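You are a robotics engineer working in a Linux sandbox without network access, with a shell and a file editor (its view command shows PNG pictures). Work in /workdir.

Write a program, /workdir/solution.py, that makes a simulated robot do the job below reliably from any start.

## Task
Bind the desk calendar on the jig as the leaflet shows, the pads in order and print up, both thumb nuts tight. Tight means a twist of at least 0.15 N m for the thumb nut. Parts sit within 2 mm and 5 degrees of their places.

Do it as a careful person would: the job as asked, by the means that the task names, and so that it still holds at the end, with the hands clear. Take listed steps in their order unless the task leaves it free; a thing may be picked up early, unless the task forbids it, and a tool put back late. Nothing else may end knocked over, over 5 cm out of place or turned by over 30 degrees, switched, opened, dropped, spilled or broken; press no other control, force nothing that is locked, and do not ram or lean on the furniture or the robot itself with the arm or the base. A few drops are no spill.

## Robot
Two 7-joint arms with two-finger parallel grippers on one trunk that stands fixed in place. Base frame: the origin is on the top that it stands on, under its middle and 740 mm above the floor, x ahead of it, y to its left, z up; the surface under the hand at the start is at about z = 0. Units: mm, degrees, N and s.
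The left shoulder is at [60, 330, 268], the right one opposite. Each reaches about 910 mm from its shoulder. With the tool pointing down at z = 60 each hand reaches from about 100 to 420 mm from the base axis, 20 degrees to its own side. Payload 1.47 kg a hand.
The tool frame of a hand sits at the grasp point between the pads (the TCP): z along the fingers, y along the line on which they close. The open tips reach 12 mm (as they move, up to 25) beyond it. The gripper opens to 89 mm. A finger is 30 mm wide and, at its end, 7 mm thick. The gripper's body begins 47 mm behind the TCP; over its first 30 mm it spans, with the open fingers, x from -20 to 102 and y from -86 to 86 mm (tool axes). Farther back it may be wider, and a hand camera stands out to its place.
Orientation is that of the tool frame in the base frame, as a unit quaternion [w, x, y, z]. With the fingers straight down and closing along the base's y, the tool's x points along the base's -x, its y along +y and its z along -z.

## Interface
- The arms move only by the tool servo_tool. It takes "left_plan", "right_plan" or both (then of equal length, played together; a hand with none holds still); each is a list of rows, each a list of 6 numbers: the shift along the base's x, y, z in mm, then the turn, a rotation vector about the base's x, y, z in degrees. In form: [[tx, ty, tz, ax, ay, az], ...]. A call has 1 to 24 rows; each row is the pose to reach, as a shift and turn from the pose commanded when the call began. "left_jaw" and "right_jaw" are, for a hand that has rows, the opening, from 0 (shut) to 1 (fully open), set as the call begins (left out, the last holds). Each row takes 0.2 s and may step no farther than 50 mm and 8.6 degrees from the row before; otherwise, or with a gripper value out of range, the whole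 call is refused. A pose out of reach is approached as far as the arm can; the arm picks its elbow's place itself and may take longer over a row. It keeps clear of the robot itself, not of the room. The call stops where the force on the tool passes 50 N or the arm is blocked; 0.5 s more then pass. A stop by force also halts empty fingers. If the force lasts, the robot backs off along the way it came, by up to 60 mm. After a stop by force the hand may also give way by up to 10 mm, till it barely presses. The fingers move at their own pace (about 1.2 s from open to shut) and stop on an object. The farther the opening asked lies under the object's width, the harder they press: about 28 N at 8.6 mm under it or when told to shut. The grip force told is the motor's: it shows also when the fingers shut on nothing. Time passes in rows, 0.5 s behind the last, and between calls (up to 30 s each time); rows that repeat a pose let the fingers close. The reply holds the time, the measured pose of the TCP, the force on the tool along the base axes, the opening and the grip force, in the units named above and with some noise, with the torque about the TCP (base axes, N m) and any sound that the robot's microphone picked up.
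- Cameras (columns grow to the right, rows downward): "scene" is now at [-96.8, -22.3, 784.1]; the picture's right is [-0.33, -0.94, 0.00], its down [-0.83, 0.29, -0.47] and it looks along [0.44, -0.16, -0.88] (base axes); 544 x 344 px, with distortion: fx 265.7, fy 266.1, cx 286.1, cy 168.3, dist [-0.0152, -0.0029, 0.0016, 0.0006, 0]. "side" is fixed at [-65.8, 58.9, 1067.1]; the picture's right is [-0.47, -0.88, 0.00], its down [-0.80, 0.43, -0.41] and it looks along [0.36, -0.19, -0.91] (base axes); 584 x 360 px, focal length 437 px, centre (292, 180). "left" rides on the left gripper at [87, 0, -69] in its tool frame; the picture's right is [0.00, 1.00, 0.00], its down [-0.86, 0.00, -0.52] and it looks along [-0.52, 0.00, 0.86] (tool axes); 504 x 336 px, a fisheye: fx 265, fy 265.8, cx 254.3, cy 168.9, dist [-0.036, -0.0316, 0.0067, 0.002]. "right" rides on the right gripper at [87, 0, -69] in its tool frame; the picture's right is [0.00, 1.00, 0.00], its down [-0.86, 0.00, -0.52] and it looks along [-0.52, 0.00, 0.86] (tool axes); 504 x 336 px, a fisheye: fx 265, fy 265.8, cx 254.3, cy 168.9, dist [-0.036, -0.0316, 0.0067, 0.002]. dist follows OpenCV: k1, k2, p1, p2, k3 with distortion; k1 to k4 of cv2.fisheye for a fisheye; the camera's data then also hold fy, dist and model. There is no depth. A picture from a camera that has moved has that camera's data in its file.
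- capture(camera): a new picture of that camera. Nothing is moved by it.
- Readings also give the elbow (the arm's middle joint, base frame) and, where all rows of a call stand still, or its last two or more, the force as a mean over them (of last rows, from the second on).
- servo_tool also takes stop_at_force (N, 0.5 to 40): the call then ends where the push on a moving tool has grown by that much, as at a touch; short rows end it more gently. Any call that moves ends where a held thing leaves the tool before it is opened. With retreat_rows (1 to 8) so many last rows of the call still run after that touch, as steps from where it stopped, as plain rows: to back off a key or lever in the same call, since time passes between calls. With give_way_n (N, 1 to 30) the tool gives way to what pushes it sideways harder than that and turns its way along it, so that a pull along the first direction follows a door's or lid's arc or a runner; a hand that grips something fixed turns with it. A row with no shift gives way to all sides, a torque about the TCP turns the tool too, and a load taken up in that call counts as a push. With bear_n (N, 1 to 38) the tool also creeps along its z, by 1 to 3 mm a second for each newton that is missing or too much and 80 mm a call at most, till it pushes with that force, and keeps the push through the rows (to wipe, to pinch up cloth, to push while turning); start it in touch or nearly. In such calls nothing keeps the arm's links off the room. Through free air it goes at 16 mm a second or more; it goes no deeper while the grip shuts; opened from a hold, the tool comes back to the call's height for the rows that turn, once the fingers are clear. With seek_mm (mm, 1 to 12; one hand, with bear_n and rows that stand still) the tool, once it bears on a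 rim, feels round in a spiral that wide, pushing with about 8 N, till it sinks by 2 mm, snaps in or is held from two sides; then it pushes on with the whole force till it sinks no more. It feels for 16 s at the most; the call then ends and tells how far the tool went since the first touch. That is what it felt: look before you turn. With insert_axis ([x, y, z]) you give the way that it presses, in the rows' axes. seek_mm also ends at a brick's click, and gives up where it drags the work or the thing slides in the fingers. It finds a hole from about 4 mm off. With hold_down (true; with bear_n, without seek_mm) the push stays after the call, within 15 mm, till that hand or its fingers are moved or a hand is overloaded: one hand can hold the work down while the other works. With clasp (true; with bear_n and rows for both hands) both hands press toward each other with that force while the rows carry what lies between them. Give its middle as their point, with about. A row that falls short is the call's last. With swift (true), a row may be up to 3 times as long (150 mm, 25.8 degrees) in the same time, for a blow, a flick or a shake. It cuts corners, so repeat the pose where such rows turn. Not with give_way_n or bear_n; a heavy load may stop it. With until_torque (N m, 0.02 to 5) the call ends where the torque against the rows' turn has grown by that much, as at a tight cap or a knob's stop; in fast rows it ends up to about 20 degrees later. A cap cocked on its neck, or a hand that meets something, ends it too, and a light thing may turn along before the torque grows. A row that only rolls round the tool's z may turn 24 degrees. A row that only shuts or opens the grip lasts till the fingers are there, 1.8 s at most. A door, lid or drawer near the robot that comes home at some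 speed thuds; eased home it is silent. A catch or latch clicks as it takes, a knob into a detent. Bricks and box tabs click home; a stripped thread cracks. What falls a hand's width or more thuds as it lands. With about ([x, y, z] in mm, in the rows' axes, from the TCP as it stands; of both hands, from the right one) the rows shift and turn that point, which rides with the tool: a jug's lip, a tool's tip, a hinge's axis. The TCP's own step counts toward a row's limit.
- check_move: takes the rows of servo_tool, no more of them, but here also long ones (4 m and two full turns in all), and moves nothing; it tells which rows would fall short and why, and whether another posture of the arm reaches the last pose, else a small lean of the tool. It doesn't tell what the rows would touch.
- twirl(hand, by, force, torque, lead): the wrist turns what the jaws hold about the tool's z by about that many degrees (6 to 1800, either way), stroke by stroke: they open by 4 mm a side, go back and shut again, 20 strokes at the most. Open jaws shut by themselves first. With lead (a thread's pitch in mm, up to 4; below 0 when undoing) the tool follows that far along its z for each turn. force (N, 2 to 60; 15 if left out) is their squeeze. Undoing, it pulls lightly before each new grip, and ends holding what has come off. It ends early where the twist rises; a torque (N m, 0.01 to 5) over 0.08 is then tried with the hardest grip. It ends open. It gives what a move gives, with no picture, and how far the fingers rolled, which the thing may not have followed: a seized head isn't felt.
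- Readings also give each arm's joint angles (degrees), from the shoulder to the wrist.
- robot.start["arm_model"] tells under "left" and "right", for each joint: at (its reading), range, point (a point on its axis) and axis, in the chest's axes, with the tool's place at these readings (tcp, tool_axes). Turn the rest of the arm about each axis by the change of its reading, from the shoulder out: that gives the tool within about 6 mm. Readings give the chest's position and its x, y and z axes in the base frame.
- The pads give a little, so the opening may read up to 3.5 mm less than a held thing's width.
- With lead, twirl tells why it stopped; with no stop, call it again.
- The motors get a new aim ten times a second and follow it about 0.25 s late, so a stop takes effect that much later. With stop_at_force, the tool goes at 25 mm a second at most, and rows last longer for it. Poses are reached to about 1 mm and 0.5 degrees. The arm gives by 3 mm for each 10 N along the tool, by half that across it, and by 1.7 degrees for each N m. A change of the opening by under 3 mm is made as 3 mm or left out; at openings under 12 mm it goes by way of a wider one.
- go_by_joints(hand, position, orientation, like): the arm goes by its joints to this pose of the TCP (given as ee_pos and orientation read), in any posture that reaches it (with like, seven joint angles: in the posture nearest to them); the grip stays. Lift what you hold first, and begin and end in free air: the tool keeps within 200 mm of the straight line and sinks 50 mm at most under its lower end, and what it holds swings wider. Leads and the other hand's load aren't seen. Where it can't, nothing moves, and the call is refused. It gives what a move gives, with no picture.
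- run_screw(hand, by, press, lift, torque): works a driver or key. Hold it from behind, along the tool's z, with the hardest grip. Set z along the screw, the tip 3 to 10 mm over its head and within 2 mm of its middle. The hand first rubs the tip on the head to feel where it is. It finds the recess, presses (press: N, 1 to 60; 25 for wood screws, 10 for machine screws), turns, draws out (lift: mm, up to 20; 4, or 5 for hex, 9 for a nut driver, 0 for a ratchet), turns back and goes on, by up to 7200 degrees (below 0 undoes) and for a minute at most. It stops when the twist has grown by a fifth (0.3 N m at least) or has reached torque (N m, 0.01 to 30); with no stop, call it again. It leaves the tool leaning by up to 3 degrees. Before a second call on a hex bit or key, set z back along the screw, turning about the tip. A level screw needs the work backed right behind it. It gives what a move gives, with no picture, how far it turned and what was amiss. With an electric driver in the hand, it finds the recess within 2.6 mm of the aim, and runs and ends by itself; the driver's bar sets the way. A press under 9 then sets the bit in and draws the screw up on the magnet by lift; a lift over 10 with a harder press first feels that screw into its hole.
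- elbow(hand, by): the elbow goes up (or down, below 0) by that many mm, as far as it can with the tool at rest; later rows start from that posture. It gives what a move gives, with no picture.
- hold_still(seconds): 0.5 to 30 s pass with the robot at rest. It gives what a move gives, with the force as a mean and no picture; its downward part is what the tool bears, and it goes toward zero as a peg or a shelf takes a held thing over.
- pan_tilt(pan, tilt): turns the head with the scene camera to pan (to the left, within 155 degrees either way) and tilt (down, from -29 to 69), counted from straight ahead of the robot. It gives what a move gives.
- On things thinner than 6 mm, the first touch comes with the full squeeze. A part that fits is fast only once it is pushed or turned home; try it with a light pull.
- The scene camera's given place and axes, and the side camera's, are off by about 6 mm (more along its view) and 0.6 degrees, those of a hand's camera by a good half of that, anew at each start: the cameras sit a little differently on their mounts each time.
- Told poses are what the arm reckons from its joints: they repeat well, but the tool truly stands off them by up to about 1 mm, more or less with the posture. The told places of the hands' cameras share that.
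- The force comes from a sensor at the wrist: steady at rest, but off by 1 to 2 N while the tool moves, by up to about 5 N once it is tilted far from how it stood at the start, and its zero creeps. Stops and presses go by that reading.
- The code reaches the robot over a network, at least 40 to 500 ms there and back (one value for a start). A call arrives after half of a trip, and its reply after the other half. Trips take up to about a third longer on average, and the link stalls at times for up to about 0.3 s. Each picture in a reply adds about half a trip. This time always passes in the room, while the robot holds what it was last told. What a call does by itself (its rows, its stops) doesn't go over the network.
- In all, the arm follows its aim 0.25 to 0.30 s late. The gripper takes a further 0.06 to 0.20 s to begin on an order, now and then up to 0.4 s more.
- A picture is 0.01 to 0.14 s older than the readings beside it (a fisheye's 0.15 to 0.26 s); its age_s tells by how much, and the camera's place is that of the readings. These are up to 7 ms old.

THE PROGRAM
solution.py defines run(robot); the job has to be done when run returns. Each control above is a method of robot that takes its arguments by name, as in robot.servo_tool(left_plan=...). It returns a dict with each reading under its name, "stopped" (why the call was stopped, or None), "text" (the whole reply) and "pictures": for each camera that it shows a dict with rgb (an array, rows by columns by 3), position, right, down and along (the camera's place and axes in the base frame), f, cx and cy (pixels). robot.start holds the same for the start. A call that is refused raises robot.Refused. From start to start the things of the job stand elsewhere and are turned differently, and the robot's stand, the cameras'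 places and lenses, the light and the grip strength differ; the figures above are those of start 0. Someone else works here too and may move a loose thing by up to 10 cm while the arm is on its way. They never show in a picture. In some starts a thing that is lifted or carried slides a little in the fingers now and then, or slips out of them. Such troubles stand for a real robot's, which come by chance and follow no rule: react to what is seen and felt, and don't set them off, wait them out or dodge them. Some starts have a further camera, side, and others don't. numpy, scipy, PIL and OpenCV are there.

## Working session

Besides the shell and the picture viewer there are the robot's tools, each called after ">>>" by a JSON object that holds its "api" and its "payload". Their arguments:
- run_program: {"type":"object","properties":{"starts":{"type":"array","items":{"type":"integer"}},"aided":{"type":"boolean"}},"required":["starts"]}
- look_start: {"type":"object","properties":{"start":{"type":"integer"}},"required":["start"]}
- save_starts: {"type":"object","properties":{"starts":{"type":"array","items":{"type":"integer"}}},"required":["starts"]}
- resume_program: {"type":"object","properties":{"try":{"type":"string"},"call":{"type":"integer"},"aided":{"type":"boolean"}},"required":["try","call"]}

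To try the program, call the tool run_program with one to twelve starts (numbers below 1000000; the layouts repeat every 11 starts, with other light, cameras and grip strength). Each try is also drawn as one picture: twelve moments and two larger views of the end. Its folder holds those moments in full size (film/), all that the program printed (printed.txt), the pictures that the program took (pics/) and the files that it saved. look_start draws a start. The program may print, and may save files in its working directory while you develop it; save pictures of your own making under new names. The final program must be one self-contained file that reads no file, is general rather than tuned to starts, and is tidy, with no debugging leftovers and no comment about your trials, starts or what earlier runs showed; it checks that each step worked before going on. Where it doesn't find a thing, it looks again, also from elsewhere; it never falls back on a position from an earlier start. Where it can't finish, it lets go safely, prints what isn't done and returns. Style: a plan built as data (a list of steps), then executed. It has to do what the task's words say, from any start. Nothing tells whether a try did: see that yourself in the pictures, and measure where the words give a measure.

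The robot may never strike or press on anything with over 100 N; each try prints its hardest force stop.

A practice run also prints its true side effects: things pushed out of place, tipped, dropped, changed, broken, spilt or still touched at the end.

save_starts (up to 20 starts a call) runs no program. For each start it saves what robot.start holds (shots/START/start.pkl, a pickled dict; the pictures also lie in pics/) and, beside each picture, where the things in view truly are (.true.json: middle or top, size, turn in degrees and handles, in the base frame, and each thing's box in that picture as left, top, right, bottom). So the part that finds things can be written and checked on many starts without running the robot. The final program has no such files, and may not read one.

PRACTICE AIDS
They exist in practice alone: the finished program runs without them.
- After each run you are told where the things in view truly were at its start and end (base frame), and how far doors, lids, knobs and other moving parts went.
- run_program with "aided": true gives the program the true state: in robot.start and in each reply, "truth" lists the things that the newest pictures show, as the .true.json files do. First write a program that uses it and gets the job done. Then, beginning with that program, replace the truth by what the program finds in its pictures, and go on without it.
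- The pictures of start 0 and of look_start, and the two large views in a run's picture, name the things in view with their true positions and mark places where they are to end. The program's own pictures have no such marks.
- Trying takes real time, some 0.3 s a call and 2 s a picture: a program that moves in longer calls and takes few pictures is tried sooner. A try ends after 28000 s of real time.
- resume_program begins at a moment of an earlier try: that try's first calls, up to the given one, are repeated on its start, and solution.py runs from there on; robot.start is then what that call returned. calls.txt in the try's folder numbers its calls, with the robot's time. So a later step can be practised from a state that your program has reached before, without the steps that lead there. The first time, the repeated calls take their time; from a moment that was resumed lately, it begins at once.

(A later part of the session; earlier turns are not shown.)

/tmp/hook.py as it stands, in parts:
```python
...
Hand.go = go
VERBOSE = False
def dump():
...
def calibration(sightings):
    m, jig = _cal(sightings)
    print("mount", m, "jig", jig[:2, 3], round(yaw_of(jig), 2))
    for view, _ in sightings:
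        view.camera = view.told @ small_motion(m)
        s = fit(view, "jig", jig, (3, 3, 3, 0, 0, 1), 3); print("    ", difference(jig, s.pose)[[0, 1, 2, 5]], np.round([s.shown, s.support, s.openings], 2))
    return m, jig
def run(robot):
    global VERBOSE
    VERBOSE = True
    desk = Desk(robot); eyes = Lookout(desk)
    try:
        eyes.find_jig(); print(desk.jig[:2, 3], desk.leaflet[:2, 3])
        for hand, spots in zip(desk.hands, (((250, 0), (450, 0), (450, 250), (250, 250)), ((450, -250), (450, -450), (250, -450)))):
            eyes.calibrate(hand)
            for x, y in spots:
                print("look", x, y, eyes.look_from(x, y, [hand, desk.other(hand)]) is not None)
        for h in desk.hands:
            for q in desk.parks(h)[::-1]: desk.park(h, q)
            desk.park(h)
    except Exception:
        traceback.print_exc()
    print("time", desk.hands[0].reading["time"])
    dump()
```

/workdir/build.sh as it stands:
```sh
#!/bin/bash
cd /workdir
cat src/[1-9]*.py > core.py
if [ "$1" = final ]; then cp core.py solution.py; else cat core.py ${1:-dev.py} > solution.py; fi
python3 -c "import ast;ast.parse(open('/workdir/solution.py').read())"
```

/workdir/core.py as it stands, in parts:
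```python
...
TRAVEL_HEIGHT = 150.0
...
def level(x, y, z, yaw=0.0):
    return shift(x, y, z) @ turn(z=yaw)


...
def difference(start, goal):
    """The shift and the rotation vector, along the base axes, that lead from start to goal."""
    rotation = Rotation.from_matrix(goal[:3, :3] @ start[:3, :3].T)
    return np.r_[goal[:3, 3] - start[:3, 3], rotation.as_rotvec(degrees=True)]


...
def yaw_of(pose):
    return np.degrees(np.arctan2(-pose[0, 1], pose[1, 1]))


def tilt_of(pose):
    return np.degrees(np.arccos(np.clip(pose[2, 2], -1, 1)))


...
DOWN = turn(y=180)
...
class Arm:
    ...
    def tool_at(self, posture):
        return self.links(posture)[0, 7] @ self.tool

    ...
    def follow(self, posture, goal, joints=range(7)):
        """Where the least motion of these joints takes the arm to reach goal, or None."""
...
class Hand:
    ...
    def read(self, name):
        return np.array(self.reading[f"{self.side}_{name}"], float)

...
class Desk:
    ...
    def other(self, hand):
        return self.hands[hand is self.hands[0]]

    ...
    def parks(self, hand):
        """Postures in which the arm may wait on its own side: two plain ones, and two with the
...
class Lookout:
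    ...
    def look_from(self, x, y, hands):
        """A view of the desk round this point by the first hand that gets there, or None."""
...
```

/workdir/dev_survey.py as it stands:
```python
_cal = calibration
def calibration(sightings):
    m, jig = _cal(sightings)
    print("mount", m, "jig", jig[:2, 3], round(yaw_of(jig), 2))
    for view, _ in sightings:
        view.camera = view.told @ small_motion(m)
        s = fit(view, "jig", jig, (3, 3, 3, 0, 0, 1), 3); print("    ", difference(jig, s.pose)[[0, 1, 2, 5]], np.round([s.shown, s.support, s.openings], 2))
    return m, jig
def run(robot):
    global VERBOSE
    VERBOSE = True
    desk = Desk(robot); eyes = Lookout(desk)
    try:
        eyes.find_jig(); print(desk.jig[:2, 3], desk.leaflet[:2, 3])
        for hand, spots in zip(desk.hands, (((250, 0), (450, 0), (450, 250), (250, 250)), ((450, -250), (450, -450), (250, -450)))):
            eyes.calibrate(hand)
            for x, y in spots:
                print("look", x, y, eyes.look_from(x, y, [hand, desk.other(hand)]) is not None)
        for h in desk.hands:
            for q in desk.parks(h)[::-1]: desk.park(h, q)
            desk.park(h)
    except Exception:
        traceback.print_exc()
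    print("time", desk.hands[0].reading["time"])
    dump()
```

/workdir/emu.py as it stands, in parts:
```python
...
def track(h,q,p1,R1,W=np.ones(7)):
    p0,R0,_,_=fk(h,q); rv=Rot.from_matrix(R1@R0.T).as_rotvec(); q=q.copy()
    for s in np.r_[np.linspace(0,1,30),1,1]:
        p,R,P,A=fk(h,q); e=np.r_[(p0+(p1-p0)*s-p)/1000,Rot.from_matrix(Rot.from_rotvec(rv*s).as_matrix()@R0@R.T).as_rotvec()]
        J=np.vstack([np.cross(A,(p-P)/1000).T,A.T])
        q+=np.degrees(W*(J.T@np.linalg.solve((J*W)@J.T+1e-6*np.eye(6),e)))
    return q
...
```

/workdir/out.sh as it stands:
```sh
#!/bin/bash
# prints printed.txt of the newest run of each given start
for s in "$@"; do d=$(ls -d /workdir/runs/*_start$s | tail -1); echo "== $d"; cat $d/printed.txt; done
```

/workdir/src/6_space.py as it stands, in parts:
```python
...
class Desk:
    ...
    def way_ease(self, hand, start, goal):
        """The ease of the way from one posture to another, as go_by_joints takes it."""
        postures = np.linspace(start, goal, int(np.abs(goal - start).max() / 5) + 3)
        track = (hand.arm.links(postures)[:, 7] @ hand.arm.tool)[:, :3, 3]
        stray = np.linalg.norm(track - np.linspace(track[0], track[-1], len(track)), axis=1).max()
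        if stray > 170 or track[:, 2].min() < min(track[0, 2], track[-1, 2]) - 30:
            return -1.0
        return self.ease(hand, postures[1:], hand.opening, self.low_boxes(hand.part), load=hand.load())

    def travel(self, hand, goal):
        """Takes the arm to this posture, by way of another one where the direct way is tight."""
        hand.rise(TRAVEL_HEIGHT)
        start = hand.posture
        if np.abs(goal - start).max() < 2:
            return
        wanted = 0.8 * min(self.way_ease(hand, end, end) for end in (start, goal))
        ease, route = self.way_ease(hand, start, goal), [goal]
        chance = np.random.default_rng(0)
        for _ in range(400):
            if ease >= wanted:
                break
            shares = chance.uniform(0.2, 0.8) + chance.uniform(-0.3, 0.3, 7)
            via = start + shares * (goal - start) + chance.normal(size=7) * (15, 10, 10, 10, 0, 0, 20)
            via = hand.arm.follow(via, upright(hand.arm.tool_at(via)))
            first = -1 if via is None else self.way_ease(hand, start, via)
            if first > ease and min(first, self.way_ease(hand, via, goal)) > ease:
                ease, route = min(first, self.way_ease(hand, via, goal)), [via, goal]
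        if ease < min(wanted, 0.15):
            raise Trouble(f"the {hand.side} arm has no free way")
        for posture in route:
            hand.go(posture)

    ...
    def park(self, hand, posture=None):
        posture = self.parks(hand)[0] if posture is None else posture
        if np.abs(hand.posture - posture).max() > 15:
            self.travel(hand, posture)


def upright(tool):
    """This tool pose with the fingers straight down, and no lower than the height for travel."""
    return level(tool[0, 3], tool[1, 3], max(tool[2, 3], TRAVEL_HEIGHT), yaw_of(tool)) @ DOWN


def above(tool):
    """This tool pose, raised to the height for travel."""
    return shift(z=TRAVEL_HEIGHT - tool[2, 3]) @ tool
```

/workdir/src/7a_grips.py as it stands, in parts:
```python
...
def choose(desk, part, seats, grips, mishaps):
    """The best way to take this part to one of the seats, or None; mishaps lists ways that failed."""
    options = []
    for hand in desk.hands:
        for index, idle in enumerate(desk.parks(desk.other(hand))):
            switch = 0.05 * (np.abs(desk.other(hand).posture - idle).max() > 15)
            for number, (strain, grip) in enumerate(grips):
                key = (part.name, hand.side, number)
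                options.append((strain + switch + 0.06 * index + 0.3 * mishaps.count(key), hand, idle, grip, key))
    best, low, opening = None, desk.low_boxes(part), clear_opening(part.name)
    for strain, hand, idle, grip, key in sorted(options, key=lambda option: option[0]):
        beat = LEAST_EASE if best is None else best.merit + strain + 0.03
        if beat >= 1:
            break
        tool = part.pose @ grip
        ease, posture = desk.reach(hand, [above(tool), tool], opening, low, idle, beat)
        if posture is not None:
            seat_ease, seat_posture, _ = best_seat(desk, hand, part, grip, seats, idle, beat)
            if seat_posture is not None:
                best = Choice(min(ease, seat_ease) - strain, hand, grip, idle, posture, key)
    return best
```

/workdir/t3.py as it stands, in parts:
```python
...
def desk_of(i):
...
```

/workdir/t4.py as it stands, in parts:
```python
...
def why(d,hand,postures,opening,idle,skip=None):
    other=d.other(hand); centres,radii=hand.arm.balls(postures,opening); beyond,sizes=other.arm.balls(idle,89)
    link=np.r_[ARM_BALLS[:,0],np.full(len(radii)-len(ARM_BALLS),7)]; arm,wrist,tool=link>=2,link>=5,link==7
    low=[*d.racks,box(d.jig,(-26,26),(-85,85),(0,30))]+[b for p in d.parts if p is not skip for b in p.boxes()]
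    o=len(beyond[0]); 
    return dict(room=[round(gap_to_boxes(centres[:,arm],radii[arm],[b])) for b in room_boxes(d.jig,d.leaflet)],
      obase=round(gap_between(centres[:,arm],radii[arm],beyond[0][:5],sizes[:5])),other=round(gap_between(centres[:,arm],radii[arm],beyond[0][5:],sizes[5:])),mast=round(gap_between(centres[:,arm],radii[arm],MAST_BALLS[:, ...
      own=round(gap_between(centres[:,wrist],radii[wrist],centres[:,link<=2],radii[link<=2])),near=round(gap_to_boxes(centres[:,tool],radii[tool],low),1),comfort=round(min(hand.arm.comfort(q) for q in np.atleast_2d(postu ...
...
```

>>> {"api": "run_program", "payload": {"starts": [14]}}

```text
start 14: the program ran to its end; ended at 98 s after 57 calls; force stops 0; side effects: none; picture: runs/008_start14/film.png
truly, at the start (base frame, mm): back board middle [274.0, -367.0, 19.0], turned -96.0 degrees; orange pad middle [214.0, 265.0, 20.0], turned -71.0 degrees; yellow pad middle [366.0, -377.0, 20.0], turned -96.0 degrees; pink pad middle [390.0, 326.0, 20.0], turned -71.0 degrees; blue pad middle [181.0, -356.0, 20.0], turned -96.0 degrees; green cover middle [302.0, 296.0, 19.0], turned -71.0 degrees; walnut header bar middle [310.0, 41.0, 5.0], turned 17.0 degrees; binding post middle [314.0, -203.0, 25.0], turned -112.0 degrees; binding post middle [351.0, -219.0, 25.0], turned 144.0 degrees; thumb nut middle [167.0, -57.0, 7.0], turned 129.0 degrees; thumb nut middle [295.0, -121.0, 7.0], turned 90.0 degrees; leaflet middle [541.0, -60.0, 133.0], turned -90.0 degrees; pad board middle [274.0, -367.0, 9.0], turned -96.0 degrees; pocket notebook middle [547.0, -530.0, 6.0], turned -86.0 degrees
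truly, at the end (base frame, mm): back board middle [274.0, -367.0, 19.0], turned -96.0 degrees; orange pad middle [214.0, 265.0, 20.0], turned -71.0 degrees; yellow pad middle [366.0, -377.0, 20.0], turned -96.0 degrees; pink pad middle [390.0, 326.0, 20.0], turned -71.0 degrees; blue pad middle [181.0, -356.0, 20.0], turned -96.0 degrees; green cover middle [302.0, 296.0, 19.0], turned -71.0 degrees; walnut header bar middle [310.0, 41.0, 5.0], turned 17.0 degrees; binding post middle [314.0, -203.0, 25.0], turned -112.0 degrees; binding post middle [351.0, -219.0, 25.0], turned 144.0 degrees; thumb nut middle [167.0, -57.0, 7.0], turned 129.0 degrees; thumb nut middle [295.0, -121.0, 7.0], turned 90.0 degrees; pad board middle [274.0, -367.0, 9.0], turned -96.0 degrees; pad board middle [302.0, 296.0, 9.0], turned -71.0 degrees; twine ball middle [577.0, 440.0, 37.0], turned -86.0 degrees; pocket notebook middle [547.0, -530.0, 6.0], turned -86.0 degrees
 err [-2. -0.  2.  0.  1. -0. -0.] 1.5s
look 250 0 True
  go left [ 58. -17.   2. 135.   1.  61. 105.] -> [ 47.  11.   0. 113.   0.  56. -88.] err [ 0.  0. -0. -0.  0.  0. -0.] 5.5s
look 450 0 True
  go left [ 47.  11.  -0. 113.   0.  56. -88.] -> [  19.  -15.    0.  143.    0.   52. -116.] err [ 1.  0. -0.  0. -0. -0.  0.] 3.1s
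look 450 250 True
  go left [  20.  -15.   -0.  143.   -0.   52. -115.] -> [ -4. -62.  20. 160.  18.  81. -87.] err [-1. -0.  0. -0.  0.  0. -1.] 3.4s
look 250 250 True
  go left [ -4. -62.  20. 160.  18.  81. -87.] -> [-10. -28.   0. 143.   0.  65.   0.] err [ 0. -0. -0.  0. -0. -0.  0.] 3.2s
  go right [-29. -28.  -1. 143.  -0.  65.   0.] -> [ 42. -26.   0. 148.  -0.  59. 122.] err [-3. -0.  3.  0.  1.  0. -1.] 3.4s
  go right [ 43. -36.   6. 162.   5.  54. 126.] -> [ 37. -52.   0. 163.   0.  69.  32.] err [-1. -0.  1.  0.  1. -0. -1.] 2.8s
  go right [ 40. -36.   9. 162.   6.  54.  40.] -> [ 41. -27.   0. 148.  -0.  59. -54.] err [-0.  0.  0. -0.  0.  0. -0.] 2.9s
  go right [ 45. -36.   5. 162.   3.  54. -48.] -> [  57.  -26.    0.  148.   -0.   59. -122.] err [ 0. -0. -0.  0. -0.  0.  0.] 2.4s
mount [ 0.41  1.45 -1.19 -0.18  0.17 -0.21] jig [ 236.18 -123.85] 0.03
     [ 0.22 -0.06  0.18  0.1 ] [1. 1. 1.]
     [ 0.1  -0.02  0.1   0.  ] [1.   1.   0.99]
     [-0.11  0.02 -0.32 -0.03] [1. 1. 1.]
     [-0.18 -0.06 -0.13  0.02] [0.96 0.99 1.  ]
     [-0.22 -0.21 -0.56 -0.14] [1.   0.96 1.  ]
     [ 0.03 -0.01  0.28 -0.01] [1.   0.96 1.  ]
     [-0.    0.12 -0.18  0.01] [1.   0.94 1.  ]
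     [-0.45  0.31  0.43  0.02] [0.93 1.   1.  ]
  go right [  54.  -36.   -4.  162.   -3.   54. -127.] -> [  19.  -15.    0.  143.   -0.   52. -116.] err [ 0.  0. -0. -0. -0.  0.  0.] 1.8s
look 450 -250 True
  go right [  20.  -15.   -0.  143.   -0.   52. -115.] -> [ -13.  -18.    0.  145.   -0.   53. -148.] err [ 0.  0. -0. -0.  0.  0. -0.] 2.4s
look 450 -450 True
  go right [ -12.  -18.   -0.  145.    0.   53. -148.] -> [ -32.  -53.    0.  159.   -0.   74. -122.] err [ 3. -0. -2.  0. -2.  0.  2.] 2.3s
look 250 -450 True
Traceback (most recent call last):
  File "solution.py", line 1073, in run
    for q in desk.parks(h)[::-1]: desk.park(h, q)
                                  ~~~~~~~~~^^^^^^
  File "solution.py", line 807, in park
    self.travel(hand, posture)
    ~~~~~~~~~~~^^^^^^^^^^^^^^^
  File "solution.py", line 786, in travel
    raise Trouble(f"the {hand.side} arm has no free way")
<run_path>.Trouble: the left arm has no free way
time 98.0
```

```bash
cd /workdir; ./out.sh 14 | cut -c1-170
```

```text
== /workdir/runs/008_start14
[ 236.02 -129.68] [452.02 -65.68]
  go right [-59. -28.  20. 123.   9.  84. 138.] -> [-31. -51.  -2. 170.  -2.  61.  33.] err [ 0. -0. -0.  0. -0.  0.  0.] 4.6s
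  go right [-31. -52.  -2. 170.  -2.  62.  34.] -> [-30. -28.   0. 143.  -0.  65.  -0.] err [ 1.  0. -1. -0. -0.  0.  0.] 1.8s
  go left [  41.    1.    6.  100.   -0.   79. -133.] -> [  63.   -3.    0.  126.    0.   57. -136.] err [ 0.  0. -0. -0. -0.  0.  0.] 1.8s
  go left [  65.    9.    4.  119.   -1.   51. -129.] -> [ 64.  16.   0. 103.   0.  62. -50.] err [-1. -0.  1.  0. -0. -0.  0.] 2.6s
  go left [ 65.   9.   5. 119.  -1.  52. -44.] -> [ 63.  -2.   0. 125.   0.  57.  39.] err [-1. -0.  1. -0. -0.  0.  0.] 2.6s
  go left [ 64.   9.   5. 119.  -1.  51.  45.] -> [ 64.  16.   0. 102.   0.  62. 125.] err [ 3. -0. -3.  0.  1. -0. -1.] 2.6s
mount [ 3.42  0.54  1.16 -0.35 -0.07 -0.11] jig [ 234.87 -124.63] 0.05
     [-0.12 -0.17  0.72  0.03] [1. 1. 1.]
     [-0.07  0.19  0.4   0.01] [0.94 0.98 1.  ]
     [ 0.14 -0.01  0.66  0.02] [1. 1. 1.]
     [-0.36 -0.12  0.18  0.03] [1.   0.93 1.  ]
     [ 0.27  0.14  0.14 -0.04] [1.   0.99 1.  ]
     [ 0.    0.01 -0.26  0.01] [0.91 0.95 1.  ]
     [ 0.14  0.1  -0.15 -0.06] [1.   0.99 1.  ]
     [-0.25 -0.09 -0.1   0.03] [1.   0.99 0.99]
  go left [ 70.   9.  -0. 119.  -0.  52. 130.] -> [ 60. -16.   0. 135.   0.  61. 105.] err [-2. -0.  2.  0.  1. -0. -0.] 1.5s
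look 250 0 True
  go left [ 58. -17.   2. 135.   1.  61. 105.] -> [ 47.  11.   0. 113.   0.  56. -88.] err [ 0.  0. -0. -0.  0.  0. -0.] 5.5s
look 450 0 True
  go left [ 47.  11.  -0. 113.   0.  56. -88.] -> [  19.  -15.    0.  143.    0.   52. -116.] err [ 1.  0. -0.  0. -0. -0.  0.] 3.1s
look 450 250 True
  go left [  20.  -15.   -0.  143.   -0.   52. -115.] -> [ -4. -62.  20. 160.  18.  81. -87.] err [-1. -0.  0. -0.  0.  0. -1.] 3.4s
look 250 250 True
  go left [ -4. -62.  20. 160.  18.  81. -87.] -> [-10. -28.   0. 143.   0.  65.   0.] err [ 0. -0. -0.  0. -0. -0.  0.] 3.2s
  go right [-29. -28.  -1. 143.  -0.  65.   0.] -> [ 42. -26.   0. 148.  -0.  59. 122.] err [-3. -0.  3.  0.  1.  0. -1.] 3.4s
  go right [ 43. -36.   6. 162.   5.  54. 126.] -> [ 37. -52.   0. 163.   0.  69.  32.] err [-1. -0.  1.  0.  1. -0. -1.] 2.8s
  go right [ 40. -36.   9. 162.   6.  54.  40.] -> [ 41. -27.   0. 148.  -0.  59. -54.] err [-0.  0.  0. -0.  0.  0. -0.] 2.9s
  go right [ 45. -36.   5. 162.   3.  54. -48.] -> [  57.  -26.    0.  148.   -0.   59. -122.] err [ 0. -0. -0.  0. -0.  0.  0.] 2.4s
mount [ 0.41  1.45 -1.19 -0.18  0.17 -0.21] jig [ 236.18 -123.85] 0.03
     [ 0.22 -0.06  0.18  0.1 ] [1. 1. 1.]
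     [ 0.1  -0.02  0.1   0.  ] [1.   1.   0.99]
     [-0.11  0.02 -0.32 -0.03] [1. 1. 1.]
     [-0.18 -0.06 -0.13  0.02] [0.96 0.99 1.  ]
     [-0.22 -0.21 -0.56 -0.14] [1.   0.96 1.  ]
     [ 0.03 -0.01  0.28 -0.01] [1.   0.96 1.  ]
     [-0.    0.12 -0.18  0.01] [1.   0.94 1.  ]
     [-0.45  0.31  0.43  0.02] [0.93 1.   1.  ]
  go right [  54.  -36.   -4.  162.   -3.   54. -127.] -> [  19.  -15.    0.  143.   -0.   52. -116.] err [ 0.  0. -0. -0. -0.  0.  0.] 1.8s
look 450 -250 True
  go right [  20.  -15.   -0.  143.   -0.   52. -115.] -> [ -13.  -18.    0.  145.   -0.   53. -148.] err [ 0.  0. -0. -0.  0.  0. -0.] 2.4s
look 450 -450 True
  go right [ -12.  -18.   -0.  145.    0.   53. -148.] -> [ -32.  -53.    0.  159.   -0.   74. -122.] err [ 3. -0. -2.  0. -2.  0.  2.] 2.3s
look 250 -450 True
Traceback (most recent call last):
  File "solution.py", line 1073, in run
    for q in desk.parks(h)[::-1]: desk.park(h, q)
                                  ~~~~~~~~~^^^^^^
  File "solution.py", line 807, in park
    self.travel(hand, posture)
    ~~~~~~~~~~~^^^^^^^^^^^^^^^
  File "solution.py", line 786, in travel
    raise Trouble(f"the {hand.side} arm has no free way")
<run_path>.Trouble: the left arm has no free way
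time 98.0
```

```bash
cd /workdir; ./build.sh final; cat > t5.py <<'E'
from t4 import *
for lay,hi in((3,0),(0,0),(3,1)):
    d=desk_of(lay); h=d.hands[hi]; P=d.parks(h); idle=d.parks(d.other(h))[0]; a=P[0]; b=[q for q in P if q[2]<-100][-1]
    print(lay,h.side,a.round(),b.round())
    for s in np.linspace(0,1,6):
        q=a+(b-a)*s; T=h.arm.tool_at(q); w=why(d,h,q,89,idle); print('  ',T[:3,3].round(),round(180-tilt_of(T)),w['room'],w['head'],w['mast'],w['comfort'])
print(h.arm.limits.T)
E
sed -i 's/room_boxes(d.jig,d.leaflet)/[*room_boxes(d.jig),leaflet_box(d.leaflet)]/' t4.py; python3 t5.py
```

```text
3 left [-10. -28.   0. 143.  -0.  65.  -0.] [ 136.   41. -135.  141.   29.   73.  -26.]
   [385. 387. 230.] 0 [46, 838, 148, 45, 45, 226] 180 177 60
   [366. 335. 150.] 20 [25, 840, 152, 76, 70, 181] 184 173 61
   [333. 316.  90.] 31 [53, 861, 135, 150, 124, 159] 194 190 63
   [324. 327.  77.] 32 [88, 845, 130, 147, 133, 159] 198 215 65
   [355. 325. 124.] 20 [111, 781, 145, 99, 83, 159] 131 186 66
   [385. 273. 230.] 0 [90, 760, 148, 45, 45, 143] 84 171 39
0 left [-19. -31.  25. 142.  14.  66. -12.] [ 136.   41. -135.  141.   29.   73.  -26.]
   [385. 273. 230.] 0 [75, 865, 198, 94, 94, 208] 169 178 61
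   [365. 240. 177.] 21 [5, 848, 204, 83, 83, 172] 184 172 63
   [332. 238. 105.] 34 [14, 848, 184, 155, 145, 152] 191 186 64
   [318. 273.  70.] 34 [72, 874, 179, 189, 172, 174] 203 213 65
   [350. 302. 111.] 22 [73, 829, 192, 127, 123, 197] 133 188 66
   [385. 273. 230.] 0 [40, 810, 198, 94, 94, 208] 83 171 39
3 right [-30. -28.   0. 143.   0.  65.  -0.] [ 136.   41. -135.  141.   29.   73.  -26.]
   [ 346. -495.  230.] 0 [738, 53, 198, 84, 84, 236] 170 183 60
   [ 353. -420.  150.] 20 [730, 72, 174, 90, 89, 163] 184 172 61
   [ 330. -373.   90.] 31 [744, 105, 154, 157, 135, 125] 187 181 63
   [ 321. -364.   76.] 32 [747, 152, 138, 145, 138, 107] 198 207 65
   [ 354. -346.  124.] 20 [675, 195, 145, 99, 83, 81] 136 186 66
   [ 385. -273.  230.] 0 [653, 197, 148, 45, 45, 103] 83 171 39
[[-175. -116. -175.   -3. -175.  -95. -175.]
 [ 175.  118.  175.  181.  175.  178.  175.]]
```

```bash
cd /workdir; python3 - <<'E'
s=open('src/6_space.py').read()
s=s.replace('''            via = hand.arm.follow(via, upright(hand.arm.tool_at(via)))
''','''            tool = hand.arm.tool_at(via)
            via = hand.arm.follow(via, level(*tool[:2, 3], chance.uniform(TRAVEL_HEIGHT, 300), yaw_of(tool)) @ DOWN)
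''')
a=s.index('def upright'); b=s.index('def above')
s=s[:a]+s[b:]
open('src/6_space.py','w').write(s)
E
./build.sh final; cat > t5.py <<'E'
from t4 import *
def setq(h,q):
    T=h.arm.tool_at(q); h.reading[h.side+'_joint angles']=list(q); h.reading[h.side+'_ee_pos']=list(T[:3,3]); h.reading[h.side+'_orientation']=list(np.roll(Rotation.from_matrix(T[:3,:3]).as_quat(),1))
def fake(d,log=True):
    for h in d.hands:
        def go(q,h=h):
            if log: print('     ',h.side,q.round(),h.arm.tool_at(q)[:3,3].round(),round(d.way_ease(h,h.posture,q),2))
            setq(h,q)
        h.go=go; h.rise=lambda *a:None
if __name__=='__main__':
  for lay,hi in((3,0),(0,0),(3,1),(0,1)):
    d=desk_of(lay); fake(d); h=d.hands[hi]; P=d.parks(h); setq(d.other(h),d.parks(d.other(h))[0]); setq(h,P[0]); print(lay)
    for q in [q for q in P if q[2]<-100]:
        t=time.time()
        try: d.park(h,q); d.park(h)
        except Trouble as e: print(e)
        print('  %.1fs'%(time.time()-t))
E
python3 t5.py
```

```text
3
the left arm has no free way
  4.1s
the left arm has no free way
  6.0s
0
the left arm has no free way
  5.7s
3
the right arm has no free way
  6.8s
the right arm has no free way
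  7.1s
0
the right arm has no free way
  5.4s
the right arm has no free way
  6.1s
```

```bash
cd /workdir; python3 - <<'E'
s=open('src/6_space.py').read()
a=s.index('            shares = chance'); b=s.index('        if ease < min(wanted')
s=s[:a]+'''            shares = chance.uniform(0.25, 0.75) + chance.uniform(-0.3, 0.3, 7) * (0.3, 1, 0.3, 1, 1, 1, 1)
            via = start + shares * (goal - start) + chance.normal(size=7) * (12, 12, 8, 15, 0, 0, 20)
            via[4:6] = 0, 180 - via[3] - via[1] * np.cos(np.radians(via[2]))
            first = self.way_ease(hand, start, via)
            both = min(first, self.way_ease(hand, via, goal)) if first > ease else -1
            if both > ease:
                ease, route = both, [via, goal]
'''+s[b:]
open('src/6_space.py','w').write(s)
E
./build.sh final; python3 t5.py
```

```text
3
      left [ 88.  17. -73. 140.   0.  35.  13.] [473. 270.  78.] 0.87
      left [ 116.   41. -135.  141.   29.   73.  -26.] [385. 387. 230.] 0.81
      left [ 77.   6. -69. 140.   0.  38.   7.] [471. 293.  91.] 0.87
      left [-10. -28.   0. 143.  -0.  65.  -0.] [385. 387. 230.] 0.77
  9.5s
      left [ 83.  19. -76. 137.   0.  39. -15.] [489. 329.  98.] 0.84
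      left [ 136.   41. -135.  141.   29.   73.  -26.] [385. 273. 230.] 0.82
      left [ 50.   6. -47. 144.   0.  32.  -6.] [456. 325.  63.] 0.86
      left [-10. -28.   0. 143.  -0.  65.  -0.] [385. 387. 230.] 0.94
  3.5s
0
      left [ 42.  14. -29. 128.   0.  39. -14.] [520. 244.  82.] 0.47
      left [ 136.   41. -135.  141.   29.   73.  -26.] [385. 273. 230.] 0.99
      left [ 50.  14. -33. 133.   0.  35. -38.] [495. 225.  61.] 0.99
      left [-19. -31.  25. 142.  14.  66. -12.] [385. 273. 230.] 0.44
  11.8s
3
      right [ 81.  -9. -87. 135.   0.  45. -24.] [ 483. -350.  130.] 1.0
      right [  96.   41. -135.  141.   29.   73.  -26.] [ 346. -495.  230.] 1.0
      right [ 55.  -5. -71. 141.   0.  41. -11.] [ 449. -434.  108.] 0.89
      right [-30. -28.   0. 143.   0.  65.  -0.] [ 346. -495.  230.] 1.0
  0.6s
      right [  94.    7. -102.  150.    0.   31.   15.] [ 418. -403.   64.] 1.0
      right [ 136.   41. -135.  141.   29.   73.  -26.] [ 385. -273.  230.] 0.97
      right [ 33.  12. -55. 137.   0.  36. -29.] [ 447. -517.   78.] 0.81
      right [-30. -28.   0. 143.   0.  65.  -0.] [ 346. -495.  230.] 0.92
  0.4s
0
      right [ 66.  -9. -87. 135.   0.  45. -24.] [ 464. -458.  130.] 0.9
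      right [  81.   41. -135.  141.   29.   73.  -26.] [ 293. -563.  230.] 0.77
      right [ 52.   1. -71. 129.   0.  51. -23.] [ 479. -477.  157.] 0.77
      right [-45. -28.   0. 143.   0.  65.  -0.] [ 293. -563.  230.] 0.78
  4.5s
      right [ 32.   8. -40. 131.   0.  43.  -7.] [ 503. -403.  109.] 0.96
      right [ 136.   41. -135.  141.   29.   73.  -26.] [ 385. -273.  230.] 1.0
      right [ 71.   0. -72. 152.   0.  28.  29.] [ 418. -331.   49.] 1.0
      right [-45. -28.   0. 143.   0.  65.  -0.] [ 293. -563.  230.] 0.78
  0.3s
```

```bash
cd /workdir; python3 - <<'E'
s=open('src/6_space.py').read()
s=s.replace("min(track[0, 2], track[-1, 2]) - 30:","max(min(track[0, 2], track[-1, 2]), TRAVEL_HEIGHT) - 30:")
s=s.replace("(12, 12, 8, 15, 0, 0, 20)","(12, 12, 8, 25, 0, 0, 20)").replace('''        for _ in range(400):
            if ease >= wanted:''','''        for tried in range(1500):
            if ease >= wanted * (1 - tried / 1500):''')
open('src/6_space.py','w').write(s)
E
./build.sh final; python3 t5.py | cut -c1-90
```

```text
3
      left [ 75.   4. -83. 134.   0.  46.  -7.] [485. 401. 131.] 0.33
      left [ 116.   41. -135.  141.   29.   73.  -26.] [385. 387. 230.] 0.37
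      left [ 78.  10. -82. 130.   0.  49.  -2.] [502. 380. 148.] 0.56
      left [-10. -28.   0. 143.  -0.  65.  -0.] [385. 387. 230.] 0.53
  7.3s
      left [ 88.   4. -83. 134.   0.  46.  -7.] [490. 305. 131.] 0.53
      left [ 136.   41. -135.  141.   29.   73.  -26.] [385. 273. 230.] 0.76
      left [ 60.  14. -65. 127.   0.  47. -42.] [517. 396. 135.] 0.63
      left [-10. -28.   0. 143.  -0.  65.  -0.] [385. 387. 230.] 0.59
  5.5s
0
      left [ 94.  28. -56. 110.   0.  55. -15.] [487.  16. 159.] 0.43
      left [ 136.   41. -135.  141.   29.   73.  -26.] [385. 273. 230.] 0.99
      left [ 72.  14. -52. 122.   0.  49. -37.] [521. 186. 141.] 0.58
      left [-19. -31.  25. 142.  14.  66. -12.] [385. 273. 230.] 0.25
  12.8s
3
      right [ 81.  -9. -87. 131.   0.  49. -24.] [ 495. -354.  151.] 0.7
      right [  96.   41. -135.  141.   29.   73.  -26.] [ 346. -495.  230.] 0.96
      right [ 50.  13. -69. 126.   0.  49.  11.] [ 491. -499.  147.] 0.56
      right [-30. -28.   0. 143.   0.  65.  -0.] [ 346. -495.  230.] 0.74
  4.7s
      right [ 41.  13. -64. 127.   0.  47.  22.] [ 476. -531.  133.] 0.7
      right [ 136.   41. -135.  141.   29.   73.  -26.] [ 385. -273.  230.] 0.62
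      right [ 62.  -2. -74. 131.   0.  49. -41.] [ 486. -419.  149.] 0.72
      right [-30. -28.   0. 143.   0.  65.  -0.] [ 346. -495.  230.] 0.84
  4.9s
0
      right [ 66.  -9. -87. 131.   0.  49. -24.] [ 474. -466.  151.] 0.89
      right [  81.   41. -135.  141.   29.   73.  -26.] [ 293. -563.  230.] 0.78
      right [ 47.   9. -73. 120.   0.  58. -26.] [ 478. -549.  195.] 0.42
      right [-45. -28.   0. 143.   0.  65.  -0.] [ 293. -563.  230.] 0.68
  2.3s
      right [111.  -9. -87. 131.   0.  49. -24.] [ 448. -132.  151.] 1.0
      right [ 136.   41. -135.  141.   29.   73.  -26.] [ 385. -273.  230.] 1.0
      right [ 39.   8. -70. 120.   0.  57.   6.] [ 463. -576.  191.] 0.7
      right [-45. -28.   0. 143.   0.  65.  -0.] [ 293. -563.  230.] 0.69
  0.4s
```

```bash
cd /workdir; python3 - <<'E'
s=open('src/7a_grips.py').read()
s=s.replace("            switch = 0.05 * (np.abs(desk.other(hand).posture - idle).max() > 15)\n","            bother = 0.05 * index + (0.05 + abs(idle[2]) / 1000) * (np.abs(desk.other(hand).posture - idle).max() > 15)\n")
s=s.replace("strain + switch + 0.06 * index + 0.3","strain + bother + 0.3")
open('src/7a_grips.py','w').write(s)
s=open('dev_survey.py').read()
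s=s.replace("VERBOSE = True","VERBOSE = False").replace('''; print("    ", difference(jig, s.pose)[[0, 1, 2, 5]], np.round([s.shown, s.support, s.openings], 2))''','''; D.append(difference(jig, s.pose)[[0, 1, 2, 5]])
    print(len(D), np.abs(D).max(0))''').replace("    for view, _ in sightings:","    D = []\n    for view, _ in sightings:")
s=s.replace('''print("look", x, y, eyes.look_from(x, y, [hand, desk.other(hand)]) is not None)''','''eyes.look_from(x, y, [hand, desk.other(hand)]) or print("no look", x, y)''')
s=s.replace("for q in desk.parks(h)[::-1]: desk.park(h, q)","desk.park(desk.other(h)); desk.park(h, desk.parks(h)[-1])")
open('dev_survey.py','w').write(s)
E
cat devcommon.py dev_survey.py > /tmp/hook.py; ./build.sh /tmp/hook.py
```

```text
(no output)
```

>>> {"api": "run_program", "payload": {"starts": [12,13,16,18,21]}}

```text
start 12: the program ran to its end; ended at 116 s after 67 calls; force stops 0; side effects: none; picture: runs/009_start12/film.png
truly, at the start (base frame, mm): back board middle [329.0, -464.0, 19.0], turned -104.0 degrees; orange pad middle [241.0, 255.0, 20.0], turned -99.0 degrees; yellow pad middle [419.0, -486.0, 20.0], turned -104.0 degrees; pink pad middle [425.0, 225.0, 20.0], turned -99.0 degrees; blue pad middle [238.0, -442.0, 20.0], turned -104.0 degrees; green cover middle [333.0, 240.0, 19.0], turned -99.0 degrees; walnut header bar middle [354.0, -1.0, 5.0], turned -113.0 degrees; binding post middle [346.0, -188.0, 25.0], turned 123.0 degrees; binding post middle [199.0, -21.0, 25.0], turned 57.0 degrees; thumb nut middle [149.0, -281.0, 7.0], turned 55.0 degrees; thumb nut middle [401.0, -283.0, 7.0], turned -42.0 degrees; leaflet middle [573.0, -106.0, 133.0], turned -88.0 degrees; pad board middle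 [329.0, -464.0, 9.0], turned -104.0 degrees; scented candle middle [603.0, 160.0, 600.0], turned -93.0 degrees; pocket notebook middle [597.0, -580.0, 6.0], turned -86.0 degrees; pad board middle [333.0, 240.0, 9.0], turned -99.0 degrees
truly, at the end (base frame, mm): back board middle [329.0, -464.0, 19.0], turned -104.0 degrees; orange pad middle [241.0, 255.0, 20.0], turned -99.0 degrees; yellow pad middle [419.0, -486.0, 20.0], turned -104.0 degrees; pink pad middle [425.0, 225.0, 20.0], turned -99.0 degrees; blue pad middle [238.0, -442.0, 20.0], turned -104.0 degrees; green cover middle [333.0, 240.0, 19.0], turned -99.0 degrees; walnut header bar middle [354.0, -1.0, 5.0], turned -113.0 degrees; binding post middle [346.0, -188.0, 25.0], turned 123.0 degrees; binding post middle [199.0, -21.0, 25.0], turned 57.0 degrees; thumb nut middle [149.0, -281.0, 7.0], turned 55.0 degrees; thumb nut middle [401.0, -283.0, 7.0], turned -42.0 degrees; pad board middle [333.0, 240.0, 9.0], turned -99.0 degrees; pad board middle [329.0, -464.0, 9.0], turned -104.0 degrees; twine ball middle [627.0, 390.0, 37.0], turned -86.0 degrees; pocket notebook middle [597.0, -580.0, 6.0], turned -86.0 degrees; scented candle middle [603.0, 160.0, 600.0], turned -93.0 degrees
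[ 288.16 -174.07] [ 480.16 -110.07]
mount [-0.85  0.46  1.41 -0.14  0.34 -0.38] jig [ 287.08 -175.16] 0.4
8 [0.48 0.32 0.41 0.12]
  go left [ 29.   5.   6. 121.  -0.  54. 125.] -> [  5.  -3.  17. 128.   0.  55. 114.] err [ 17.   0. -16.   0.  -1.  -0.   0.] 2.0s
mount [-2.13 -3.78  1.71  0.16  0.18 -0.33] jig [ 285.2  -175.23] 0.17
8 [0.32 0.45 0.56 0.13]
time 116.1

start 13: the program ran to its end; ended at 130 s after 65 calls; force stops 0; side effects: none; picture: runs/009_start13/film.png
truly, at the start (base frame, mm): back board middle [334.0, -465.0, 19.0], turned -92.0 degrees; orange pad middle [283.0, 225.0, 20.0], turned -86.0 degrees; yellow pad middle [427.0, -468.0, 20.0], turned -92.0 degrees; pink pad middle [469.0, 238.0, 20.0], turned -86.0 degrees; blue pad middle [241.0, -461.0, 20.0], turned -92.0 degrees; green cover middle [376.0, 231.0, 19.0], turned -86.0 degrees; walnut header bar middle [359.0, -304.0, 5.0], turned -166.0 degrees; binding post middle [323.0, -157.0, 25.0], turned -25.0 degrees; binding post middle [315.0, -49.0, 25.0], turned -147.0 degrees; thumb nut middle [406.0, 25.0, 7.0], turned -109.0 degrees; thumb nut middle [209.0, -195.0, 7.0], turned 102.0 degrees; pad board middle [334.0, -465.0, 9.0], turned -92.0 degrees; scented candle middle [608.0, 52.0, 600.0], turned -99.0 degrees; pocket notebook middle [597.0, -580.0, 6.0], turned -86.0 degrees; leaflet middle [589.0, -154.0, 133.0], turned -90.0 degrees; pad board middle [376.0, 231.0, 9.0], turned -86.0 degrees
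truly, at the end (base frame, mm): back board middle [334.0, -465.0, 19.0], turned -92.0 degrees; orange pad middle [283.0, 225.0, 20.0], turned -86.0 degrees; yellow pad middle [427.0, -468.0, 20.0], turned -92.0 degrees; pink pad middle [469.0, 238.0, 20.0], turned -86.0 degrees; blue pad middle [241.0, -461.0, 20.0], turned -92.0 degrees; green cover middle [376.0, 231.0, 19.0], turned -86.0 degrees; walnut header bar middle [359.0, -304.0, 5.0], turned -166.0 degrees; binding post middle [323.0, -157.0, 25.0], turned -25.0 degrees; binding post middle [315.0, -49.0, 25.0], turned -147.0 degrees; thumb nut middle [406.0, 25.0, 7.0], turned -109.0 degrees; thumb nut middle [209.0, -195.0, 7.0], turned 102.0 degrees; pad board middle [376.0, 231.0, 9.0], turned -86.0 degrees; pad board middle [334.0, -465.0, 9.0], turned -92.0 degrees; twine ball middle [627.0, 390.0, 37.0], turned -86.0 degrees; pocket notebook middle [597.0, -580.0, 6.0], turned -86.0 degrees
[ 290.13 -170.68] [ 498.13 -150.68]
mount [ 1.94 -0.61 -1.2   0.05  0.16 -0.09] jig [ 284.45 -175.41] -0.18
8 [0.44 0.18 0.4  0.12]
mount [ 0.67 -0.92  5.64 -0.26 -0.02  0.32] jig [ 285.18 -174.05] -0.37
8 [0.23 0.35 0.47 0.1 ]
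time 129.7

start 16: the program ran to its end; ended at 114 s after 66 calls; force stops 0; side effects: none; picture: runs/009_start16/film.png
truly, at the start (base frame, mm): back board middle [354.0, -452.0, 19.0], turned -88.0 degrees; orange pad middle [177.0, 249.0, 20.0], turned -90.0 degrees; yellow pad middle [447.0, -449.0, 20.0], turned -88.0 degrees; pink pad middle [363.0, 248.0, 20.0], turned -90.0 degrees; blue pad middle [261.0, -455.0, 20.0], turned -88.0 degrees; green cover middle [270.0, 248.0, 19.0], turned -90.0 degrees; walnut header bar middle [194.0, -22.0, 5.0], turned 163.0 degrees; binding post middle [410.0, -180.0, 25.0], turned -81.0 degrees; binding post middle [244.0, 102.0, 25.0], turned -127.0 degrees; thumb nut middle [195.0, -193.0, 7.0], turned 7.0 degrees; thumb nut middle [329.0, -141.0, 7.0], turned -128.0 degrees; scented candle middle [607.0, -60.0, 600.0], turned -81.0 degrees; scented candle middle [608.0, 52.0, 600.0], turned -99.0 degrees; leaflet middle [583.0, -125.0, 133.0], turned -88.0 degrees; pad board middle [354.0, -452.0, 9.0], turned -88.0 degrees; scented candle middle [603.0, 160.0, 600.0], turned -93.0 degrees
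truly, at the end (base frame, mm): back board middle [354.0, -452.0, 19.0], turned -88.0 degrees; orange pad middle [177.0, 249.0, 20.0], turned -90.0 degrees; yellow pad middle [447.0, -449.0, 20.0], turned -88.0 degrees; pink pad middle [363.0, 248.0, 20.0], turned -90.0 degrees; blue pad middle [261.0, -455.0, 20.0], turned -88.0 degrees; green cover middle [270.0, 248.0, 19.0], turned -90.0 degrees; walnut header bar middle [194.0, -22.0, 5.0], turned 163.0 degrees; binding post middle [410.0, -180.0, 25.0], turned -81.0 degrees; binding post middle [244.0, 102.0, 25.0], turned -127.0 degrees; thumb nut middle [195.0, -193.0, 7.0], turned 7.0 degrees; thumb nut middle [329.0, -141.0, 7.0], turned -128.0 degrees; pad board middle [270.0, 248.0, 9.0], turned -90.0 degrees; pad board middle [354.0, -452.0, 9.0], turned -88.0 degrees; twine ball middle [627.0, 390.0, 37.0], turned -86.0 degrees; pocket notebook middle [597.0, -580.0, 6.0], turned -86.0 degrees; scented candle middle [603.0, 160.0, 600.0], turned -93.0 degrees
[ 288.74 -176.62] [ 484.74 -136.62]
mount [-4.33  0.44 -5.84 -0.03  0.11 -0.12] jig [ 284.96 -175.7 ] 0.31
8 [0.35 1.38 0.98 0.08]
  go left [ 37. -18.  21. 135.   7.  61. 144.] -> [ 35.   5.   0. 122.  -0.  54. 125.] err [-10.   0.  10.   0.  -1.  -0.   1.] 2.4s
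mount [ 0.59  1.98 -9.14 -0.32 -0.19  0.19] jig [ 286.04 -173.46] 0.02
8 [0.3  0.39 0.89 0.11]
time 114.3

start 18: the program ran to its end; ended at 130 s after 65 calls; force stops 0; side effects: none; picture: runs/009_start18/film.png
truly, at the start (base frame, mm): back board middle [366.0, -445.0, 19.0], turned -100.0 degrees; orange pad middle [195.0, 167.0, 20.0], turned -72.0 degrees; yellow pad middle [457.0, -461.0, 20.0], turned -100.0 degrees; pink pad middle [371.0, 226.0, 20.0], turned -72.0 degrees; blue pad middle [274.0, -429.0, 20.0], turned -100.0 degrees; green cover middle [283.0, 197.0, 19.0], turned -72.0 degrees; walnut header bar middle [449.0, -124.0, 5.0], turned 167.0 degrees; binding post middle [402.0, -46.0, 25.0], turned -165.0 degrees; binding post middle [494.0, 27.0, 25.0], turned 47.0 degrees; thumb nut middle [198.0, -220.0, 7.0], turned 13.0 degrees; thumb nut middle [451.0, -210.0, 7.0], turned -12.0 degrees; pad board middle [366.0, -445.0, 9.0], turned -100.0 degrees; scented candle middle [658.0, 52.0, 600.0], turned -99.0 degrees; leaflet middle [641.0, -110.0, 133.0], turned -90.0 degrees; pocket notebook middle [647.0, -580.0, 6.0], turned -86.0 degrees; pad board middle [283.0, 197.0, 9.0], turned -72.0 degrees
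truly, at the end (base frame, mm): back board middle [366.0, -445.0, 19.0], turned -100.0 degrees; orange pad middle [195.0, 167.0, 20.0], turned -72.0 degrees; yellow pad middle [457.0, -461.0, 20.0], turned -100.0 degrees; pink pad middle [371.0, 226.0, 20.0], turned -72.0 degrees; blue pad middle [274.0, -429.0, 20.0], turned -100.0 degrees; green cover middle [283.0, 197.0, 19.0], turned -72.0 degrees; walnut header bar middle [449.0, -124.0, 5.0], turned 167.0 degrees; binding post middle [402.0, -46.0, 25.0], turned -165.0 degrees; binding post middle [494.0, 27.0, 25.0], turned 47.0 degrees; thumb nut middle [198.0, -220.0, 7.0], turned 13.0 degrees; thumb nut middle [451.0, -210.0, 7.0], turned -12.0 degrees; pad board middle [283.0, 197.0, 9.0], turned -72.0 degrees; pad board middle [366.0, -445.0, 9.0], turned -100.0 degrees; twine ball middle [677.0, 390.0, 37.0], turned -86.0 degrees; pocket notebook middle [647.0, -580.0, 6.0], turned -86.0 degrees
[ 348.08 -163.58] [552.08 -99.58]
mount [-1.1  -3.43 10.61 -0.11  0.08  0.32] jig [ 336.1  -173.87] -0.37
5 [0.19 0.4  0.45 0.08]
mount [-2.01  0.83 -3.7  -0.41  0.29 -0.02] jig [ 337.96 -174.67] -0.15
8 [0.35 0.59 0.74 0.14]
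time 130.2

start 21: the program ran to its end; ended at 137 s after 66 calls; force stops 0; side effects: none; picture: runs/009_start21/film.png
truly, at the start (base frame, mm): back board middle [320.0, -457.0, 19.0], turned -63.0 degrees; orange pad middle [257.0, 217.0, 20.0], turned -89.0 degrees; yellow pad middle [403.0, -415.0, 20.0], turned -63.0 degrees; pink pad middle [443.0, 222.0, 20.0], turned -89.0 degrees; blue pad middle [237.0, -498.0, 20.0], turned -63.0 degrees; green cover middle [350.0, 220.0, 19.0], turned -89.0 degrees; walnut header bar middle [230.0, -134.0, 5.0], turned 87.0 degrees; binding post middle [224.0, -3.0, 25.0], turned 116.0 degrees; binding post middle [597.0, 142.0, 25.0], turned 133.0 degrees; thumb nut middle [483.0, 7.0, 7.0], turned 18.0 degrees; thumb nut middle [470.0, -284.0, 7.0], turned 162.0 degrees; pad board middle [320.0, -457.0, 9.0], turned -63.0 degrees; leaflet middle [641.0, -110.0, 133.0], turned -90.0 degrees; pocket notebook middle [647.0, -580.0, 6.0], turned -86.0 degrees; pad board middle [350.0, 220.0, 9.0], turned -89.0 degrees
truly, at the end (base frame, mm): back board middle [320.0, -457.0, 19.0], turned -63.0 degrees; orange pad middle [257.0, 217.0, 20.0], turned -89.0 degrees; yellow pad middle [403.0, -415.0, 20.0], turned -63.0 degrees; pink pad middle [443.0, 222.0, 20.0], turned -89.0 degrees; blue pad middle [237.0, -498.0, 20.0], turned -63.0 degrees; green cover middle [350.0, 220.0, 19.0], turned -89.0 degrees; walnut header bar middle [230.0, -134.0, 5.0], turned 87.0 degrees; binding post middle [224.0, -3.0, 25.0], turned 116.0 degrees; binding post middle [597.0, 142.0, 25.0], turned 133.0 degrees; thumb nut middle [483.0, 7.0, 7.0], turned 18.0 degrees; thumb nut middle [470.0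, -284.0, 7.0], turned 162.0 degrees; pad board middle [350.0, 220.0, 9.0], turned -89.0 degrees; pad board middle [320.0, -457.0, 9.0], turned -63.0 degrees; twine ball middle [677.0, 390.0, 37.0], turned -86.0 degrees; pocket notebook middle [647.0, -580.0, 6.0], turned -86.0 degrees
[ 335.81 -172.33] [ 547.81 -108.33]
mount [-1.08  0.16 -1.37  0.13  0.15  0.23] jig [ 338.07 -173.61] 0.1
8 [0.28 0.2  0.73 0.04]
mount [-2.85  3.26  1.73 -0.19  0.29  0.3 ] jig [ 337.05 -176.03] -0.04
8 [0.3  0.21 0.64 0.05]
time 136.8
```

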